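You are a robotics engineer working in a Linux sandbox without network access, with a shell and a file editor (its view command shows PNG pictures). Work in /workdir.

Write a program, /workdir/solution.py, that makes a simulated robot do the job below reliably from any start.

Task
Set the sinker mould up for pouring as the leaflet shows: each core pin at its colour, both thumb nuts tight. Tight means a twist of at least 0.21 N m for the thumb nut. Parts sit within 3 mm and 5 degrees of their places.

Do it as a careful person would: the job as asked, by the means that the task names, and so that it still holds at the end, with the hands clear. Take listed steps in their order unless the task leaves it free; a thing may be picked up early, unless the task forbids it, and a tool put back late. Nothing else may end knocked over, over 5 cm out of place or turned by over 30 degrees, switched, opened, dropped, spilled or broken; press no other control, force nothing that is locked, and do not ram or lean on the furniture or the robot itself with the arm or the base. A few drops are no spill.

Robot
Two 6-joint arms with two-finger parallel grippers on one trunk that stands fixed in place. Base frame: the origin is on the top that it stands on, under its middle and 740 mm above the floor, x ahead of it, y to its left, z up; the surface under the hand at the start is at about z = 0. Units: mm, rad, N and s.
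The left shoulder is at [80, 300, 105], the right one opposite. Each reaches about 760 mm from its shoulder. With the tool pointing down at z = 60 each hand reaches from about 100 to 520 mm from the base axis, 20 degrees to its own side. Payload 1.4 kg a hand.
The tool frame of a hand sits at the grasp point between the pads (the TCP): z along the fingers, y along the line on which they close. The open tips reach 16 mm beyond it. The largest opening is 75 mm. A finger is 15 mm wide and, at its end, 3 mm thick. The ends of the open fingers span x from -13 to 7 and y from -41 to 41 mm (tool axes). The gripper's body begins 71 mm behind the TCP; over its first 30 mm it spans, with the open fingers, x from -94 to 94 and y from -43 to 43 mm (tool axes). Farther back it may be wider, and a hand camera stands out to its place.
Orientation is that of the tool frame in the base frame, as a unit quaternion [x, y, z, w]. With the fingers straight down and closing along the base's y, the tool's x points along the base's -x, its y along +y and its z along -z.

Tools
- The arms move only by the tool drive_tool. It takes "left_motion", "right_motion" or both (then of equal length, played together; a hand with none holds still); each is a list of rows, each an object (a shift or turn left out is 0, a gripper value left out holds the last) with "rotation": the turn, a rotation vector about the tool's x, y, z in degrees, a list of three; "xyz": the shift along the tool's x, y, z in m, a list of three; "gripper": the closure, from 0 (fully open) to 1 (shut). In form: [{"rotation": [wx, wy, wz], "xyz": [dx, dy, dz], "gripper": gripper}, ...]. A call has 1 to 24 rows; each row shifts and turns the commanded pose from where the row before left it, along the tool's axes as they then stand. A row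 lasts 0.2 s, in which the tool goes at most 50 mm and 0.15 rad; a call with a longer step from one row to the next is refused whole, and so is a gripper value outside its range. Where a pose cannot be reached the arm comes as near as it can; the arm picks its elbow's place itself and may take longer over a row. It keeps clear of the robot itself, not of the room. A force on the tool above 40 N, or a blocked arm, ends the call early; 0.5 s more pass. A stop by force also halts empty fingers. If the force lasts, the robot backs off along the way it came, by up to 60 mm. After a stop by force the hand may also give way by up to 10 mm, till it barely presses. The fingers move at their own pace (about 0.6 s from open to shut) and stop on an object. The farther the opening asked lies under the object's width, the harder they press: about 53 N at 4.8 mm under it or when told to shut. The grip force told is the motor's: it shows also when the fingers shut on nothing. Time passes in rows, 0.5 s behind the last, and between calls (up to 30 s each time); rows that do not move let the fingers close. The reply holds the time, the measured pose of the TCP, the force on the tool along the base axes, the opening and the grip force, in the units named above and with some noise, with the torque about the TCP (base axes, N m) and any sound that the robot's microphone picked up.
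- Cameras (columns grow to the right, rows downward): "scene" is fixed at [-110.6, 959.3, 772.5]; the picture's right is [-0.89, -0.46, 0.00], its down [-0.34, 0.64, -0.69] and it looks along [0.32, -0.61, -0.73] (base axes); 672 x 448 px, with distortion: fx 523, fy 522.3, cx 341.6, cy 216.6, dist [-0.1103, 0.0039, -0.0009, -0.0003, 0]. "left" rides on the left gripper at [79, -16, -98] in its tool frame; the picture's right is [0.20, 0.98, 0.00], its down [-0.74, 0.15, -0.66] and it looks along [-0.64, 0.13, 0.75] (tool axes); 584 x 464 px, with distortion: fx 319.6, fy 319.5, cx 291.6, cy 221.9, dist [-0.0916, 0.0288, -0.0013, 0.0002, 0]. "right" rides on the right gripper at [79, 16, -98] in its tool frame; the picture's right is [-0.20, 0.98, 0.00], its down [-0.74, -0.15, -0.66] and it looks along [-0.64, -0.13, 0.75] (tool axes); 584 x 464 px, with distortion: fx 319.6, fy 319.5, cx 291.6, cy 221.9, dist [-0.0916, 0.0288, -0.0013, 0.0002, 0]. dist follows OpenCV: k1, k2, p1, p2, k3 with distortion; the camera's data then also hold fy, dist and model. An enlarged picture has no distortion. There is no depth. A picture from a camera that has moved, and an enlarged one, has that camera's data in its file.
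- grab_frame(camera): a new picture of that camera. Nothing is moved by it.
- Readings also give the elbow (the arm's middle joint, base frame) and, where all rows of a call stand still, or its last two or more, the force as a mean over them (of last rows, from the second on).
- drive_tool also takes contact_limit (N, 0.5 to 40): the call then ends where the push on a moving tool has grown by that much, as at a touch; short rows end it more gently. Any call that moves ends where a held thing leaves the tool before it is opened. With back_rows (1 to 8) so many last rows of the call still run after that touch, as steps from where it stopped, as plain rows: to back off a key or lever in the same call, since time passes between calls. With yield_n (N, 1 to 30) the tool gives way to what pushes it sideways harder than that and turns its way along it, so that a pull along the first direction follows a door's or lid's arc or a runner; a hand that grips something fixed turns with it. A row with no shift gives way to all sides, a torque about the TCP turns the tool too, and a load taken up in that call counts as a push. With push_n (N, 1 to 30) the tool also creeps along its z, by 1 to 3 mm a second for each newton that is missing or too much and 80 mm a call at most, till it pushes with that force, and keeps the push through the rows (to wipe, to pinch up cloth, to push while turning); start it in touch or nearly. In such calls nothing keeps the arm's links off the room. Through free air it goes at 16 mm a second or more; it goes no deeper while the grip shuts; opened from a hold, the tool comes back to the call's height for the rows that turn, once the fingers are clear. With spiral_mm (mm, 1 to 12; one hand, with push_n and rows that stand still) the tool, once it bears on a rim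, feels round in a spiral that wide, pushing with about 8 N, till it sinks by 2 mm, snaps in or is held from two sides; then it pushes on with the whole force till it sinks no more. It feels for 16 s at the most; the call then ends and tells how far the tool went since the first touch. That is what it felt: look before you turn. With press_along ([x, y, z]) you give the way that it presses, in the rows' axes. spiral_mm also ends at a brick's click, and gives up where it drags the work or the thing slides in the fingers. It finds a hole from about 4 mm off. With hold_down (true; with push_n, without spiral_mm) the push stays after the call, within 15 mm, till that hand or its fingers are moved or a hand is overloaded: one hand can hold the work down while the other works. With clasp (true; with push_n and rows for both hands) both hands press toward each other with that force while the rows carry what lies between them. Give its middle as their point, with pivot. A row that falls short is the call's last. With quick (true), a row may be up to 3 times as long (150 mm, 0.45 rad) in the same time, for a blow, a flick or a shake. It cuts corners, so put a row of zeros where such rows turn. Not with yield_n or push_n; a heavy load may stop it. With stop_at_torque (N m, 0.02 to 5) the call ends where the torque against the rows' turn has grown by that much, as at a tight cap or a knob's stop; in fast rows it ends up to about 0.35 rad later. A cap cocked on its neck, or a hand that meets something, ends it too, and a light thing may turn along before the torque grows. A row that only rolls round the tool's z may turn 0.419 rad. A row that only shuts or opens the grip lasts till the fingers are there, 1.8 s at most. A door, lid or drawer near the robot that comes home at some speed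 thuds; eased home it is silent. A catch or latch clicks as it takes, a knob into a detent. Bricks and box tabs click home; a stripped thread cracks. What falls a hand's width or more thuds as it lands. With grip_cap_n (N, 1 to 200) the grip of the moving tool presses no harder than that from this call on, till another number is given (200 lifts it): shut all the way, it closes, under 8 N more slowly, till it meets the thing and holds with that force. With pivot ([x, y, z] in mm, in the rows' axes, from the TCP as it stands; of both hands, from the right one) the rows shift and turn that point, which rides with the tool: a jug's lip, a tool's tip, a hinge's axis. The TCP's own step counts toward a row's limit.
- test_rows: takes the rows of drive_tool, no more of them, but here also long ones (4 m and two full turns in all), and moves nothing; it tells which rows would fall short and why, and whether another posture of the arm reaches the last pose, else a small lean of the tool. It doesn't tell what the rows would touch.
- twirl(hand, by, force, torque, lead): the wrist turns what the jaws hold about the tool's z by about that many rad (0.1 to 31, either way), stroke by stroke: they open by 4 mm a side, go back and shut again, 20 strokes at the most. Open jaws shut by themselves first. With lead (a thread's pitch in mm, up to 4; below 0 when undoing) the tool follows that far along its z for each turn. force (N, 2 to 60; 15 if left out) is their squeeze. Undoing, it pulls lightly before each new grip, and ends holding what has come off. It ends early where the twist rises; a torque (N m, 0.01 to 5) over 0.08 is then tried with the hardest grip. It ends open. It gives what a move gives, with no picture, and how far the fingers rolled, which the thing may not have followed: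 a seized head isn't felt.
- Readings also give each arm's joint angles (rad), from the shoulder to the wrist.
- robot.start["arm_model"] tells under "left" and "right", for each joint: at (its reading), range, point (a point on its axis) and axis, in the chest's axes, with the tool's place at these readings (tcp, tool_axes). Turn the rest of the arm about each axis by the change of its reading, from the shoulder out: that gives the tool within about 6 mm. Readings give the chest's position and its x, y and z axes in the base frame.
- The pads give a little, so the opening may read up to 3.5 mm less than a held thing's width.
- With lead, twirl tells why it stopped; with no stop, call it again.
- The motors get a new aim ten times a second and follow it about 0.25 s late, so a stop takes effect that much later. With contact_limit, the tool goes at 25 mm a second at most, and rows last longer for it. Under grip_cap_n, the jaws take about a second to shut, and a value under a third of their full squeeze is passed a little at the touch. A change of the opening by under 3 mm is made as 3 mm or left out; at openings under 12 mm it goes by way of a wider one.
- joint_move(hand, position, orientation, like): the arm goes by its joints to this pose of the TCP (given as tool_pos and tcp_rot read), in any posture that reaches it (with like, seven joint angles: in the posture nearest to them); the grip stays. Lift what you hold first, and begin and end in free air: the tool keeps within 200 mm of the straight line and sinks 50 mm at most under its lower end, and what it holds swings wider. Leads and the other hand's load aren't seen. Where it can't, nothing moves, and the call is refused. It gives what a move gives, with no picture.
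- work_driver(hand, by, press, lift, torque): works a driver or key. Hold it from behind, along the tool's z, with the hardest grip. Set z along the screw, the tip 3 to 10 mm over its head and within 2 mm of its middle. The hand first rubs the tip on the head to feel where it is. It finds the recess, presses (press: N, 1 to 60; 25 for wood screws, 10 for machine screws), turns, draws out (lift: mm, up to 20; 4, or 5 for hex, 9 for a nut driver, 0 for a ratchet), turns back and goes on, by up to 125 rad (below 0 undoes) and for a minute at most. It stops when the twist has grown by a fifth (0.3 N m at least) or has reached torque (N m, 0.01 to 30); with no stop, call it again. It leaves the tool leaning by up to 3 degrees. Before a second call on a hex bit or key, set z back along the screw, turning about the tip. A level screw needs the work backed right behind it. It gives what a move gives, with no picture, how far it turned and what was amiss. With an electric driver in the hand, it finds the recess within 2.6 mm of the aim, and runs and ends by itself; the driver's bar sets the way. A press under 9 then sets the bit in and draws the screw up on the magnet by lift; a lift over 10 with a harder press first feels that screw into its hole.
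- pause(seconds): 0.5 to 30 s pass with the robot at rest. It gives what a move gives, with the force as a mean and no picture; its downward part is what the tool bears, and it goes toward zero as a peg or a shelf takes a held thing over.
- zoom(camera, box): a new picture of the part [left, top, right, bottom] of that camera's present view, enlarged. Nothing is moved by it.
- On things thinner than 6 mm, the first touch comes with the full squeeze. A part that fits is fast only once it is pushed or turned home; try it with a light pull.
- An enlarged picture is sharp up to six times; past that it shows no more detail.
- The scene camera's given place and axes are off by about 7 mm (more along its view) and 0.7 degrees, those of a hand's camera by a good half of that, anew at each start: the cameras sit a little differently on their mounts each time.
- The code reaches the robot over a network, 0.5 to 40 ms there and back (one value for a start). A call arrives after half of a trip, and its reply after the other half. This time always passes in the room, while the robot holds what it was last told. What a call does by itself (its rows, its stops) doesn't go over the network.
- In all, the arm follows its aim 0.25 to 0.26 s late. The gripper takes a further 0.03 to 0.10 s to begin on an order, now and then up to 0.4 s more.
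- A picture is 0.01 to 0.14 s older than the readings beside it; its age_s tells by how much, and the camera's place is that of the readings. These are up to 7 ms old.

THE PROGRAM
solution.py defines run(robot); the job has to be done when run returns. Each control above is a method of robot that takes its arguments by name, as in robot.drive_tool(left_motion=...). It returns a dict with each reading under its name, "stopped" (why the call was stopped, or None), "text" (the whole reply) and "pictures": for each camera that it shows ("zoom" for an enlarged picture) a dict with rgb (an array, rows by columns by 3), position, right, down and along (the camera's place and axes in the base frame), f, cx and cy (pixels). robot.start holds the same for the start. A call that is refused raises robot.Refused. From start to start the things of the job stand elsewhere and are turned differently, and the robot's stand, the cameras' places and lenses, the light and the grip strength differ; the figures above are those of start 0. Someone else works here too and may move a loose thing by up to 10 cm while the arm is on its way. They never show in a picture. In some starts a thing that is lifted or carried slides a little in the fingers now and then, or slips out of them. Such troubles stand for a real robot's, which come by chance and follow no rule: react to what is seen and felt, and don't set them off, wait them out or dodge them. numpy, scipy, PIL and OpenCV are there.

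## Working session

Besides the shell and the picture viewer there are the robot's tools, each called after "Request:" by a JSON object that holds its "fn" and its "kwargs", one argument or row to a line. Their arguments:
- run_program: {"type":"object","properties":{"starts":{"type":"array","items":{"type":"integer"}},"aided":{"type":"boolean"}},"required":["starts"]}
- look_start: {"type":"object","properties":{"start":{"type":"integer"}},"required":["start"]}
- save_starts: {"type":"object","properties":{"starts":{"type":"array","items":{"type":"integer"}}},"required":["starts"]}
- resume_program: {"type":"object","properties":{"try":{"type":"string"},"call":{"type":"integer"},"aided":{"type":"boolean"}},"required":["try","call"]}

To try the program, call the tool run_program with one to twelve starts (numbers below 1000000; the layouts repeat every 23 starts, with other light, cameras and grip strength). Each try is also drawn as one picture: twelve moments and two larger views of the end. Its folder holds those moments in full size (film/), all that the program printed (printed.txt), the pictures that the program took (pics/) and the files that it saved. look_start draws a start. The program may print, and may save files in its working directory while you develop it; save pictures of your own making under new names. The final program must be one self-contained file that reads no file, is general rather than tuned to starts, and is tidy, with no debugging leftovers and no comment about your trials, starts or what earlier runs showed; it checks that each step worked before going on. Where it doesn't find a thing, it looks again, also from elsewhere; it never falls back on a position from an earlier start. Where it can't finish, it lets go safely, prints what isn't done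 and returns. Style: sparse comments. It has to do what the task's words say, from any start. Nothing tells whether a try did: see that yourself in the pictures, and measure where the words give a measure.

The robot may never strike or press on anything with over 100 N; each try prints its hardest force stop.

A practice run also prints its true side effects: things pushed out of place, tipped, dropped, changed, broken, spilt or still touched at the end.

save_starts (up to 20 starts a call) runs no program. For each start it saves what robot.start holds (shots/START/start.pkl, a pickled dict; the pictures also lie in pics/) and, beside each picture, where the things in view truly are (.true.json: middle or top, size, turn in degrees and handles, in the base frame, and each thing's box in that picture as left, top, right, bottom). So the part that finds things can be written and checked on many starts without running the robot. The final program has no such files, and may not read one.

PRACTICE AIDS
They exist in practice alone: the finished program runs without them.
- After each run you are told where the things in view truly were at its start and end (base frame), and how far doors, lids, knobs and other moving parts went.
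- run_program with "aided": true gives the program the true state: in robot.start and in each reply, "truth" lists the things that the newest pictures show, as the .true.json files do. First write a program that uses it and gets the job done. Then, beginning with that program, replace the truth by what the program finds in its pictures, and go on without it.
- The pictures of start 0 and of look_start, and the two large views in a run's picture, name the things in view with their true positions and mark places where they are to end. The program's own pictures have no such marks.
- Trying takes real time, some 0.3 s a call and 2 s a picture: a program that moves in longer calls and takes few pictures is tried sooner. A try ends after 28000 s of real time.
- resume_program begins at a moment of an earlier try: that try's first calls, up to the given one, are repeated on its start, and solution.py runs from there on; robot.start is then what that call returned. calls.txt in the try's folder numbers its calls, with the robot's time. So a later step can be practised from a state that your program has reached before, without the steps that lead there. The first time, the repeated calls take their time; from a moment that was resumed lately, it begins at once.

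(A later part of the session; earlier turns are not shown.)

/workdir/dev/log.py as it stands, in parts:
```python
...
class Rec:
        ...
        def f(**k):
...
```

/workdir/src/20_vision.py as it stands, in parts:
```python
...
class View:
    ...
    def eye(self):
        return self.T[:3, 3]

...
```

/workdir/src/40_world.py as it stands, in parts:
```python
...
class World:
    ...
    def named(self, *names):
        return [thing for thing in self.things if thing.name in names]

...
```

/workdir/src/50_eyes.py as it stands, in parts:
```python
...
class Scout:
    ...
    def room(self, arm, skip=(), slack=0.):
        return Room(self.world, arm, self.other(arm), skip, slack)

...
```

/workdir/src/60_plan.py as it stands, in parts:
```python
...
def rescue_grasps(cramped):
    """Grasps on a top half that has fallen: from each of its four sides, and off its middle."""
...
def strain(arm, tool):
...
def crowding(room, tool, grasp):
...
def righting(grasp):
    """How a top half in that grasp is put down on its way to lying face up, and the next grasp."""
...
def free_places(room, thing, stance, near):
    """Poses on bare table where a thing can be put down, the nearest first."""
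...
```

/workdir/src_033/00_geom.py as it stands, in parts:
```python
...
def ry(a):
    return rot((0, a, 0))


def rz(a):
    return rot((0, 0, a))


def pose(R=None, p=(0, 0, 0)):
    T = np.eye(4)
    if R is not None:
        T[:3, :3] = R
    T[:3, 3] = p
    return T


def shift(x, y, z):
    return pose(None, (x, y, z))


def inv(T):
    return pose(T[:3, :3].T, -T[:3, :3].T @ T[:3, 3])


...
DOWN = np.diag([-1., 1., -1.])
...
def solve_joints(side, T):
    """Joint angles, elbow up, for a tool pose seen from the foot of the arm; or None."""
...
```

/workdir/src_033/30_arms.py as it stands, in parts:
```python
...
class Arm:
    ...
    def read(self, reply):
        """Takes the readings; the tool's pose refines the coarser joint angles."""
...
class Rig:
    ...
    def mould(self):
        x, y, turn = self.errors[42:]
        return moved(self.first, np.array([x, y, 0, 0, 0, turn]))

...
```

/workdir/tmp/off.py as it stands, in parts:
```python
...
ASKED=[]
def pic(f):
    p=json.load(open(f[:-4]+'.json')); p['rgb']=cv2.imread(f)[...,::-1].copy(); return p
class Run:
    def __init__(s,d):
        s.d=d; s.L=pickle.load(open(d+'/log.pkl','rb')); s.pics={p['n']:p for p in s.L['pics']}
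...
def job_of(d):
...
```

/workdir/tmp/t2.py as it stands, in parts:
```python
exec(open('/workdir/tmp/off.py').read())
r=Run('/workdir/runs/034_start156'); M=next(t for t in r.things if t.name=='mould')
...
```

Request:
{"fn": "run_program", "kwargs": {
  "starts": [114,116,119,122,148,150,153,156,146,112]
}}

```text
start 114: the program ran to its end; ended at 1127 s after 1380 calls; force stops 0; side effects: none; picture: runs/035_start114/film.png
truly, at the start (base frame, mm): steel dowel middle [295.0, 115.0, 14.0], turned 34.0 degrees; steel dowel middle [130.0, 103.0, 14.0], turned -89.0 degrees; red core pin middle [245.0, 221.0, 6.0], turned -97.0 degrees; yellow core pin middle [144.0, 377.0, 6.0], turned 30.0 degrees; blue core pin middle [259.0, 316.0, 15.0], turned -93.0 degrees; mould top middle [354.0, 127.0, 8.0], turned -92.0 degrees; steel spacer middle [323.0, -102.0, 5.0], turned -29.0 degrees; steel spacer middle [269.0, -73.0, 5.0], turned 25.0 degrees; thumb nut middle [308.0, -23.0, 8.0], turned 106.0 degrees; thumb nut middle [185.0, -36.0, 8.0], turned 38.0 degrees; pike float leaflet middle [531.0, -315.0, 133.0], turned -90.0 degrees; orange crown middle [327.0, -345.0, 15.0], turned -90.0 degrees; pin board middle [306.0, 313.0, 10.0], turned -93.0 degrees; white collar middle [317.0, -275.0, 5.0], turned -90.0 degrees; lime antenna middle [332.0, -190.0, 38.0], turned -90.0 degrees; red sight bead middle [367.0, -430.0, 10.0], turned -90.0 degrees
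truly, at the end (base frame, mm): steel dowel middle [245.0, 56.0, 27.0], turned 124.0 degrees; steel dowel middle [245.0, 164.0, 27.0], turned -88.0 degrees; red core pin middle [217.0, 143.0, 26.0], turned -91.0 degrees; yellow core pin middle [217.0, 110.0, 26.0], turned -91.0 degrees; blue core pin middle [217.0, 77.0, 26.0], turned -91.0 degrees; mould top middle [232.0, 110.0, 34.0], turned -90.0 degrees; steel spacer middle [323.0, -102.0, 5.0], turned -29.0 degrees; steel spacer middle [269.0, -73.0, 5.0], turned 25.0 degrees; thumb nut middle [308.0, -23.0, 8.0], turned 106.0 degrees; thumb nut middle [185.0, -36.0, 8.0], turned 38.0 degrees; balsa belly middle [252.0, -190.0, 34.0], turned -90.0 degrees; float stem middle [172.0, -190.0, 86.0], turned -90.0 degrees; orange crown middle [327.0, -345.0, 15.0], turned -90.0 degrees; pin board middle [306.0, 313.0, 10.0], turned -93.0 degrees; lime antenna middle [332.0, -190.0, 38.0], turned -90.0 degrees; white collar middle [317.0, -275.0, 5.0], turned -90.0 degrees
The mould is set up.

start 116: the program ran to its end; ended at 3141 s after 8214 calls; force stops 0; side effects: none; picture: runs/035_start116/film.png
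truly, at the start (base frame, mm): steel dowel middle [117.0, 480.0, 14.0], turned -62.0 degrees; steel dowel middle [173.0, 259.0, 14.0], turned -174.0 degrees; red core pin middle [274.0, 405.0, 14.0], turned -92.0 degrees; yellow core pin middle [225.0, 563.0, 6.0], turned 135.0 degrees; blue core pin middle [276.0, 449.0, 15.0], turned -92.0 degrees; mould top middle [391.0, 138.0, 8.0], turned -108.0 degrees; steel spacer middle [384.0, 307.0, 5.0], turned -158.0 degrees; thumb nut middle [280.0, 106.0, 8.0], turned -93.0 degrees; thumb nut middle [184.0, 38.0, 8.0], turned -66.0 degrees; red sight bead middle [417.0, -280.0, 10.0], turned -90.0 degrees; large brass ring middle [352.0, -275.0, 5.0], turned -90.0 degrees; orange crown middle [377.0, -195.0, 15.0], turned -90.0 degrees; sinker mould leaflet middle [566.0, 265.0, 133.0], turned -90.0 degrees; black band middle [277.0, -285.0, 5.0], turned -90.0 degrees; pin board middle [323.0, 447.0, 10.0], turned -92.0 degrees; white collar middle [367.0, -125.0, 5.0], turned -90.0 degrees
truly, at the end (base frame, mm): steel dowel middle [295.0, 314.0, 27.0], turned 165.0 degrees; steel dowel middle [295.0, 206.0, 27.0], turned -159.0 degrees; red core pin middle [267.0, 293.0, 26.0], turned -90.0 degrees; yellow core pin middle [266.0, 260.0, 26.0], turned -90.0 degrees; blue core pin middle [266.0, 227.0, 26.0], turned 0.0 degrees; mould top middle [24.0, 132.0, 8.0], turned 150.0 degrees; steel spacer middle [402.0, 308.0, 5.0], turned -160.0 degrees; steel spacer middle [156.0, 218.0, 5.0], turned 37.0 degrees; thumb nut middle [280.0, 106.0, 8.0], turned -93.0 degrees; black band middle [277.0, -285.0, 5.0], turned -90.0 degrees; large brass ring middle [352.0, -275.0, 5.0], turned -90.0 degrees; orange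 crown middle [377.0, -195.0, 15.0], turned -90.0 degrees; red sight bead middle [417.0, -280.0, 10.0], turned -90.0 degrees; pin board middle [323.0, 447.0, 10.0], turned -92.0 degrees; float stem middle [222.0, -40.0, 86.0], turned -90.0 degrees; balsa belly middle [302.0, -40.0, 34.0], turned -90.0 degrees
Not done: top half (the top cannot be brought round).

start 119: the program ran to its end; ended at 966 s after 952 calls; force stops 0; side effects: none; picture: runs/035_start119/film.png
truly, at the start (base frame, mm): steel dowel middle [201.0, 448.0, 14.0], turned 30.0 degrees; steel dowel middle [448.0, 646.0, 14.0], turned 53.0 degrees; red core pin middle [173.0, 576.0, 9.0], turned -118.0 degrees; yellow core pin middle [225.0, 669.0, 6.0], turned 19.0 degrees; blue core pin middle [355.0, 634.0, 6.0], turned -81.0 degrees; mould top middle [398.0, 315.0, 8.0], turned 85.0 degrees; steel spacer middle [123.0, 477.0, 5.0], turned 74.0 degrees; steel spacer middle [170.0, 311.0, 5.0], turned 98.0 degrees; thumb nut middle [274.0, 207.0, 8.0], turned -105.0 degrees; thumb nut middle [333.0, 144.0, 8.0], turned -41.0 degrees; red sight bead middle [417.0, -180.0, 10.0], turned -90.0 degrees; large brass ring middle [352.0, -175.0, 5.0], turned -90.0 degrees; black band middle [277.0, -185.0, 5.0], turned -90.0 degrees; sinker mould leaflet middle [581.0, 400.0, 133.0], turned -89.0 degrees; orange crown middle [377.0, -95.0, 15.0], turned -90.0 degrees; small steel ring middle [207.0, -170.0, 5.0], turned -90.0 degrees
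truly, at the end (base frame, mm): steel dowel middle [295.0, 414.0, 27.0], turned -59.0 degrees; steel dowel middle [295.0, 306.0, 27.0], turned 69.0 degrees; red core pin middle [267.0, 393.0, 26.0], turned -90.0 degrees; yellow core pin middle [266.0, 360.0, 26.0], turned -89.0 degrees; blue core pin middle [141.0, 323.0, 6.0], turned -75.0 degrees; mould top middle [379.0, 310.0, 8.0], turned 90.0 degrees; steel spacer middle [123.0, 477.0, 5.0], turned 74.0 degrees; steel spacer middle [169.0, 310.0, 5.0], turned 99.0 degrees; thumb nut middle [274.0, 207.0, 8.0], turned -105.0 degrees; large brass ring middle [352.0, -175.0, 5.0], turned -90.0 degrees; pin board middle [289.0, 543.0, 10.0], turned -90.0 degrees; red sight bead middle [417.0, -180.0, 10.0], turned -90.0 degrees; float stem middle [222.0, 60.0, 86.0], turned -90.0 degrees; pike float leaflet middle [581.0, -65.0, 133.0], turned -90.0 degrees; peg board middle [304.0, 60.0, 17.0], turned -90.0 degrees
Not done: core pins, top half (there is no way to take the blue).

start 122: the program ran to its end; ended at 3488 s after 6436 calls; force stops 0; side effects: none; picture: runs/035_start122/film.png
truly, at the start (base frame, mm): steel dowel middle [234.0, 538.0, 22.0], turned -68.0 degrees; red core pin middle [206.0, 387.0, 15.0], turned 172.0 degrees; yellow core pin middle [107.0, 643.0, 6.0], turned -12.0 degrees; blue core pin middle [167.0, 578.0, 15.0], turned -103.0 degrees; mould top middle [399.0, 358.0, 8.0], turned -92.0 degrees; steel spacer middle [288.0, 187.0, 5.0], turned -169.0 degrees; steel spacer middle [411.0, 209.0, 5.0], turned 175.0 degrees; thumb nut middle [358.0, 211.0, 8.0], turned -81.0 degrees; thumb nut middle [130.0, 209.0, 8.0], turned -5.0 degrees;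 red sight bead middle [417.0, -180.0, 10.0], turned -90.0 degrees; large brass ring middle [352.0, -175.0, 5.0], turned -90.0 degrees; sinker mould leaflet middle [561.0, 385.0, 133.0], turned -93.0 degrees; black band middle [277.0, -185.0, 5.0], turned -90.0 degrees; orange crown middle [377.0, -95.0, 15.0], turned -90.0 degrees; lime antenna middle [382.0, 60.0, 38.0], turned -90.0 degrees; small steel ring middle [207.0, -170.0, 5.0], turned -90.0 degrees
truly, at the end (base frame, mm): steel dowel middle [295.0, 414.0, 27.0], turned -115.0 degrees; steel dowel middle [295.0, 306.0, 27.0], turned -170.0 degrees; red core pin middle [267.0, 393.0, 26.0], turned 90.0 degrees; yellow core pin middle [266.0, 360.0, 26.0], turned -90.0 degrees; blue core pin middle [266.0, 327.0, 26.0], turned -91.0 degrees; mould top middle [-9.0, 515.0, 8.0], turned 61.0 degrees; steel spacer middle [288.0, 187.0, 5.0], turned -169.0 degrees; steel spacer middle [411.0, 209.0, 5.0], turned 175.0 degrees; thumb nut middle [358.0, 211.0, 8.0], turned -81.0 degrees; pin board middle [212.0, 568.0, 10.0], turned -103.0 degrees; black band middle [277.0, -185.0, 5.0], turned -90.0 degrees; small steel ring middle [207.0, -170.0, 5.0], turned -90.0 degrees; large brass ring middle [352.0, -175.0, 5.0], turned -90.0 degrees; red sight bead middle [417.0, -180.0, 10.0], turned -90.0 degrees; orange crown middle [377.0, -95.0, 15.0], turned -90.0 degrees; white collar middle [367.0, -25.0, 5.0], turned -90.0 degrees
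Not done: top half (the top cannot be brought round).

start 148: the program ran to its end; ended at 2180 s after 3892 calls; force stops 0; side effects: none; picture: runs/035_start148/film.png
truly, at the start (base frame, mm): steel dowel middle [487.0, 189.0, 14.0], turned -22.0 degrees; steel dowel middle [225.0, 296.0, 14.0], turned 11.0 degrees; red core pin middle [179.0, 135.0, 8.0], turned -22.0 degrees; yellow core pin middle [336.0, 321.0, 6.0], turned 0.0 degrees; blue core pin middle [210.0, 241.0, 14.0], turned 107.0 degrees; mould top middle [436.0, -42.0, 8.0], turned -77.0 degrees; steel spacer middle [240.0, 61.0, 5.0], turned -144.0 degrees; steel spacer middle [330.0, -125.0, 5.0], turned -82.0 degrees; thumb nut middle [270.0, -139.0, 8.0], turned 100.0 degrees; thumb nut middle [419.0, -172.0, 8.0], turned 18.0 degrees; lime antenna middle [432.0, -290.0, 38.0], turned -90.0 degrees; balsa belly middle [352.0, -290.0, 34.0], turned -90.0 degrees; peg board middle [354.0, -290.0, 17.0], turned -90.0 degrees; float stem middle [272.0, -290.0, 86.0], turned -90.0 degrees; white collar middle [417.0, -375.0, 5.0], turned -90.0 degrees; pin board middle [307.0, 190.0, 10.0], turned -96.0 degrees
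truly, at the end (base frame, mm): 
Not done: top half (the top cannot be brought round).

start 150: the program ran to its end; ended at 1902 s after 2713 calls; force stops 0; side effects: none; picture: runs/035_start150/film.png
truly, at the start (base frame, mm): steel dowel middle [395.0, 472.0, 14.0], turned 171.0 degrees; steel dowel middle [211.0, 319.0, 22.0], turned -65.0 degrees; red core pin middle [160.0, 503.0, 10.0], turned -41.0 degrees; yellow core pin middle [140.0, 712.0, 6.0], turned 35.0 degrees; blue core pin middle [1.0, 520.0, 6.0], turned 11.0 degrees; mould top middle [331.0, 404.0, 8.0], turned -93.0 degrees; steel spacer middle [403.0, 541.0, 5.0], turned -83.0 degrees; steel spacer middle [246.0, 216.0, 5.0], turned 46.0 degrees; thumb nut middle [254.0, 283.0, 8.0], turned -22.0 degrees; thumb nut middle [343.0, 212.0, 8.0], turned -48.0 degrees; sinker mould leaflet middle [530.0, 426.0, 133.0], turned -91.0 degrees; red sight bead middle [367.0, -130.0, 10.0], turned -90.0 degrees; lime antenna middle [332.0, 110.0, 38.0], turned -90.0 degrees; large brass ring middle [302.0, -125.0, 5.0], turned -90.0 degrees; balsa belly middle [252.0, 110.0, 34.0], turned -90.0 degrees; peg board middle [254.0, 110.0, 17.0], turned -90.0 degrees
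truly, at the end (base frame, mm): 
Not done: top half (the top cannot be brought round).

start 153: the program ran to its end; ended at 762 s after 793 calls; force stops 0; side effects: none; picture: runs/035_start153/film.png
truly, at the start (base frame, mm): steel dowel middle [458.0, 259.0, 14.0], turned -7.0 degrees; steel dowel middle [409.0, 469.0, 22.0], turned 34.0 degrees; red core pin middle [260.0, 403.0, 14.0], turned -90.0 degrees; yellow core pin middle [151.0, 550.0, 6.0], turned 112.0 degrees; blue core pin middle [108.0, 473.0, 6.0], turned 70.0 degrees; mould top middle [389.0, 270.0, 8.0], turned -82.0 degrees; steel spacer middle [167.0, 119.0, 5.0], turned -102.0 degrees; steel spacer middle [356.0, 72.0, 5.0], turned -7.0 degrees; thumb nut middle [218.0, 82.0, 8.0], turned -127.0 degrees; thumb nut middle [306.0, 107.0, 8.0], turned 121.0 degrees; red sight bead middle [417.0, -280.0, 10.0], turned -90.0 degrees; large brass ring middle [352.0, -275.0, 5.0], turned -90.0 degrees; orange crown middle [377.0, -195.0, 15.0], turned -90.0 degrees; black band middle [277.0, -285.0, 5.0], turned -90.0 degrees; sinker mould leaflet middle [581.0, 260.0, 133.0], turned -90.0 degrees; pin board middle [307.0, 447.0, 10.0], turned -90.0 degrees
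truly, at the end (base frame, mm): steel dowel middle [295.0, 314.0, 27.0], turned -143.0 degrees; steel dowel middle [295.0, 206.0, 27.0], turned 52.0 degrees; red core pin middle [139.0, 325.0, 7.0], turned -111.0 degrees; yellow core pin middle [267.0, 260.0, 26.0], turned -91.0 degrees; blue core pin middle [267.0, 227.0, 26.0], turned -91.0 degrees; mould top middle [361.0, 259.0, 8.0], turned -95.0 degrees; steel spacer middle [167.0, 119.0, 5.0], turned -102.0 degrees; steel spacer middle [356.0, 72.0, 5.0], turned -7.0 degrees; thumb nut middle [218.0, 82.0, 8.0], turned -127.0 degrees; thumb nut middle [306.0, 107.0, 8.0], turned 121.0 degrees; large brass ring middle [352.0, -275.0, 5.0], turned -90.0 degrees; pin board middle [307.0, 447.0, 10.0], turned -90.0 degrees; orange crown middle [377.0, -195.0, 15.0], turned -90.0 degrees; red sight bead middle [417.0, -280.0, 10.0], turned -90.0 degrees; white collar middle [367.0, -125.0, 5.0], turned -90.0 degrees; float stem middle [222.0, -40.0, 86.0], turned -90.0 degrees
Not done: core pins, top half (the arm would meet the robot).

start 156: the program ran to its end; ended at 969 s after 813 calls; force stops 0; side effects: none; picture: runs/035_start156/film.png
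truly, at the start (base frame, mm): steel dowel middle [368.0, 221.0, 14.0], turned 116.0 degrees; steel dowel middle [153.0, 262.0, 14.0], turned 136.0 degrees; yellow core pin middle [227.0, 672.0, 6.0], turned -131.0 degrees; blue core pin middle [228.0, 597.0, 14.0], turned -67.0 degrees; mould top middle [381.0, 387.0, 8.0], turned 94.0 degrees; steel spacer middle [442.0, 371.0, 5.0], turned -63.0 degrees; steel spacer middle [304.0, 220.0, 5.0], turned -173.0 degrees; thumb nut middle [227.0, 231.0, 8.0], turned -121.0 degrees; thumb nut middle [144.0, 185.0, 8.0], turned 53.0 degrees; red sight bead middle [417.0, -180.0, 10.0], turned -90.0 degrees; large brass ring middle [352.0, -175.0, 5.0], turned -90.0 degrees; sinker mould leaflet middle [575.0, 394.0, 133.0], turned -88.0 degrees; orange crown middle [377.0, -95.0, 15.0], turned -90.0 degrees; lime antenna middle [382.0, 60.0, 38.0], turned -90.0 degrees; balsa belly middle [302.0, 60.0, 34.0], turned -90.0 degrees; peg board middle [304.0, 60.0, 17.0], turned -90.0 degrees
truly, at the end (base frame, mm): steel dowel middle [295.0, 306.0, 27.0], turned 161.0 degrees; steel dowel middle [295.0, 414.0, 27.0], turned 76.0 degrees; red core pin middle [267.0, 393.0, 26.0], turned -90.0 degrees; yellow core pin middle [267.0, 360.0, 26.0], turned 28.0 degrees; blue core pin middle [265.0, 327.0, 26.0], turned -90.0 degrees; mould top middle [281.0, 360.0, 34.0], turned -90.0 degrees; steel spacer middle [442.0, 371.0, 5.0], turned -63.0 degrees; steel spacer middle [304.0, 220.0, 5.0], turned -173.0 degrees; thumb nut middle [227.0, 231.0, 8.0], turned -121.0 degrees; thumb nut middle [144.0, 185.0, 8.0], turned 53.0 degrees; pin board middle [307.0, 547.0, 10.0], turned -90.0 degrees; red sight bead middle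 [417.0, -180.0, 10.0], turned -90.0 degrees; orange crown middle [377.0, -95.0, 15.0], turned -90.0 degrees; white collar middle [367.0, -25.0, 5.0], turned -90.0 degrees; float stem middle [222.0, 60.0, 86.0], turned -90.0 degrees; balsa belly middle [302.0, 60.0, 34.0], turned -90.0 degrees
The mould is set up.

start 146: the program ran to its end; ended at 2332 s after 3679 calls; force stops 0; side effects: none; picture: runs/035_start146/film.png
truly, at the start (base frame, mm): steel dowel middle [222.0, 0.0, 14.0], turned -125.0 degrees; steel dowel middle [352.0, -87.0, 22.0], turned -115.0 degrees; red core pin middle [222.0, 76.0, 9.0], turned 87.0 degrees; blue core pin middle [56.0, 105.0, 6.0], turned 84.0 degrees; mould top middle [426.0, -1.0, 8.0], turned -98.0 degrees; steel spacer middle [494.0, -124.0, 5.0], turned 115.0 degrees; steel spacer middle [132.0, -46.0, 5.0], turned 42.0 degrees; thumb nut middle [424.0, -137.0, 8.0], turned -104.0 degrees; thumb nut middle [196.0, -184.0, 8.0], turned 104.0 degrees; lime antenna middle [432.0, -290.0, 38.0], turned -90.0 degrees; balsa belly middle [352.0, -290.0, 34.0], turned -90.0 degrees; peg board middle [354.0, -290.0, 17.0], turned -90.0 degrees; float stem middle [272.0, -290.0, 86.0], turned -90.0 degrees; white collar middle [417.0, -375.0, 5.0], turned -90.0 degrees; pin board middle [357.0, 197.0, 10.0], turned -90.0 degrees; orange crown middle [427.0, -445.0, 15.0], turned -90.0 degrees
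truly, at the end (base frame, mm): steel dowel middle [345.0, 64.0, 27.0], turned -152.0 degrees; steel dowel middle [345.0, -44.0, 27.0], turned 7.0 degrees; red core pin middle [317.0, 43.0, 26.0], turned -90.0 degrees; yellow core pin middle [317.0, 10.0, 26.0], turned -91.0 degrees; blue core pin middle [317.0, -23.0, 26.0], turned -90.0 degrees; mould top middle [53.0, 135.0, 8.0], turned -30.0 degrees; steel spacer middle [494.0, -124.0, 5.0], turned 115.0 degrees; steel spacer middle [132.0, -46.0, 5.0], turned 42.0 degrees; thumb nut middle [424.0, -137.0, 8.0], turned -104.0 degrees; thumb nut middle [196.0, -184.0, 8.0], turned 104.0 degrees; small steel ring middle [257.0, -520.0, 5.0], turned -90.0 degrees; float stem middle [272.0, -290.0, 86.0], turned -90.0 degrees; pin board middle [357.0, 197.0, 10.0], turned -90.0 degrees; black band middle [327.0, -535.0, 5.0], turned -90.0 degrees; balsa belly middle [352.0, -290.0, 34.0], turned -90.0 degrees; large brass ring middle [402.0, -525.0, 5.0], turned -90.0 degrees
Not done: top half (the top cannot be brought round).

start 112: the program ran to its end; ended at 873 s after 871 calls; force stops 0; side effects: none; picture: runs/035_start112/film.png
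truly, at the start (base frame, mm): steel dowel middle [389.0, 638.0, 14.0], turned 125.0 degrees; steel dowel middle [201.0, 248.0, 14.0], turned -3.0 degrees; red core pin middle [210.0, 470.0, 14.0], turned 143.0 degrees; yellow core pin middle [243.0, 639.0, 7.0], turned 110.0 degrees; blue core pin middle [193.0, 547.0, 14.0], turned 92.0 degrees; mould top middle [405.0, 356.0, 8.0], turned 85.0 degrees; steel spacer middle [92.0, 465.0, 5.0], turned -75.0 degrees; thumb nut middle [416.0, 215.0, 8.0], turned -125.0 degrees; thumb nut middle [307.0, 145.0, 8.0], turned -87.0 degrees; red sight bead middle [417.0, -180.0, 10.0], turned -90.0 degrees; large brass ring middle [352.0, -175.0, 5.0], turned -90.0 degrees; sinker mould leaflet middle [568.0, 408.0, 133.0], turned -92.0 degrees; orange crown middle [377.0, -95.0, 15.0], turned -90.0 degrees; lime antenna middle [382.0, 60.0, 38.0], turned -90.0 degrees; balsa belly middle [302.0, 60.0, 34.0], turned -90.0 degrees; pin board middle [307.0, 541.0, 10.0], turned -93.0 degrees
truly, at the end (base frame, mm): steel dowel middle [295.0, 414.0, 27.0], turned 141.0 degrees; steel dowel middle [295.0, 306.0, 27.0], turned -16.0 degrees; red core pin middle [266.0, 393.0, 26.0], turned -89.0 degrees; yellow core pin middle [266.0, 360.0, 26.0], turned 91.0 degrees; blue core pin middle [267.0, 327.0, 26.0], turned -90.0 degrees; mould top middle [281.0, 360.0, 34.0], turned -90.0 degrees; steel spacer middle [92.0, 465.0, 5.0], turned -75.0 degrees; thumb nut middle [416.0, 215.0, 8.0], turned -125.0 degrees; thumb nut middle [307.0, 145.0, 8.0], turned -87.0 degrees; pin board middle [307.0, 541.0, 10.0], turned -93.0 degrees; red sight bead middle [417.0, -180.0, 10.0], turned -90.0 degrees; orange crown middle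 [377.0, -95.0, 15.0], turned -90.0 degrees; white collar middle [367.0, -25.0, 5.0], turned -90.0 degrees; balsa belly middle [302.0, 60.0, 34.0], turned -90.0 degrees; pike float leaflet middle [581.0, -65.0, 133.0], turned -90.0 degrees; lime antenna middle [382.0, 60.0, 38.0], turned -90.0 degrees
The mould is set up.
```

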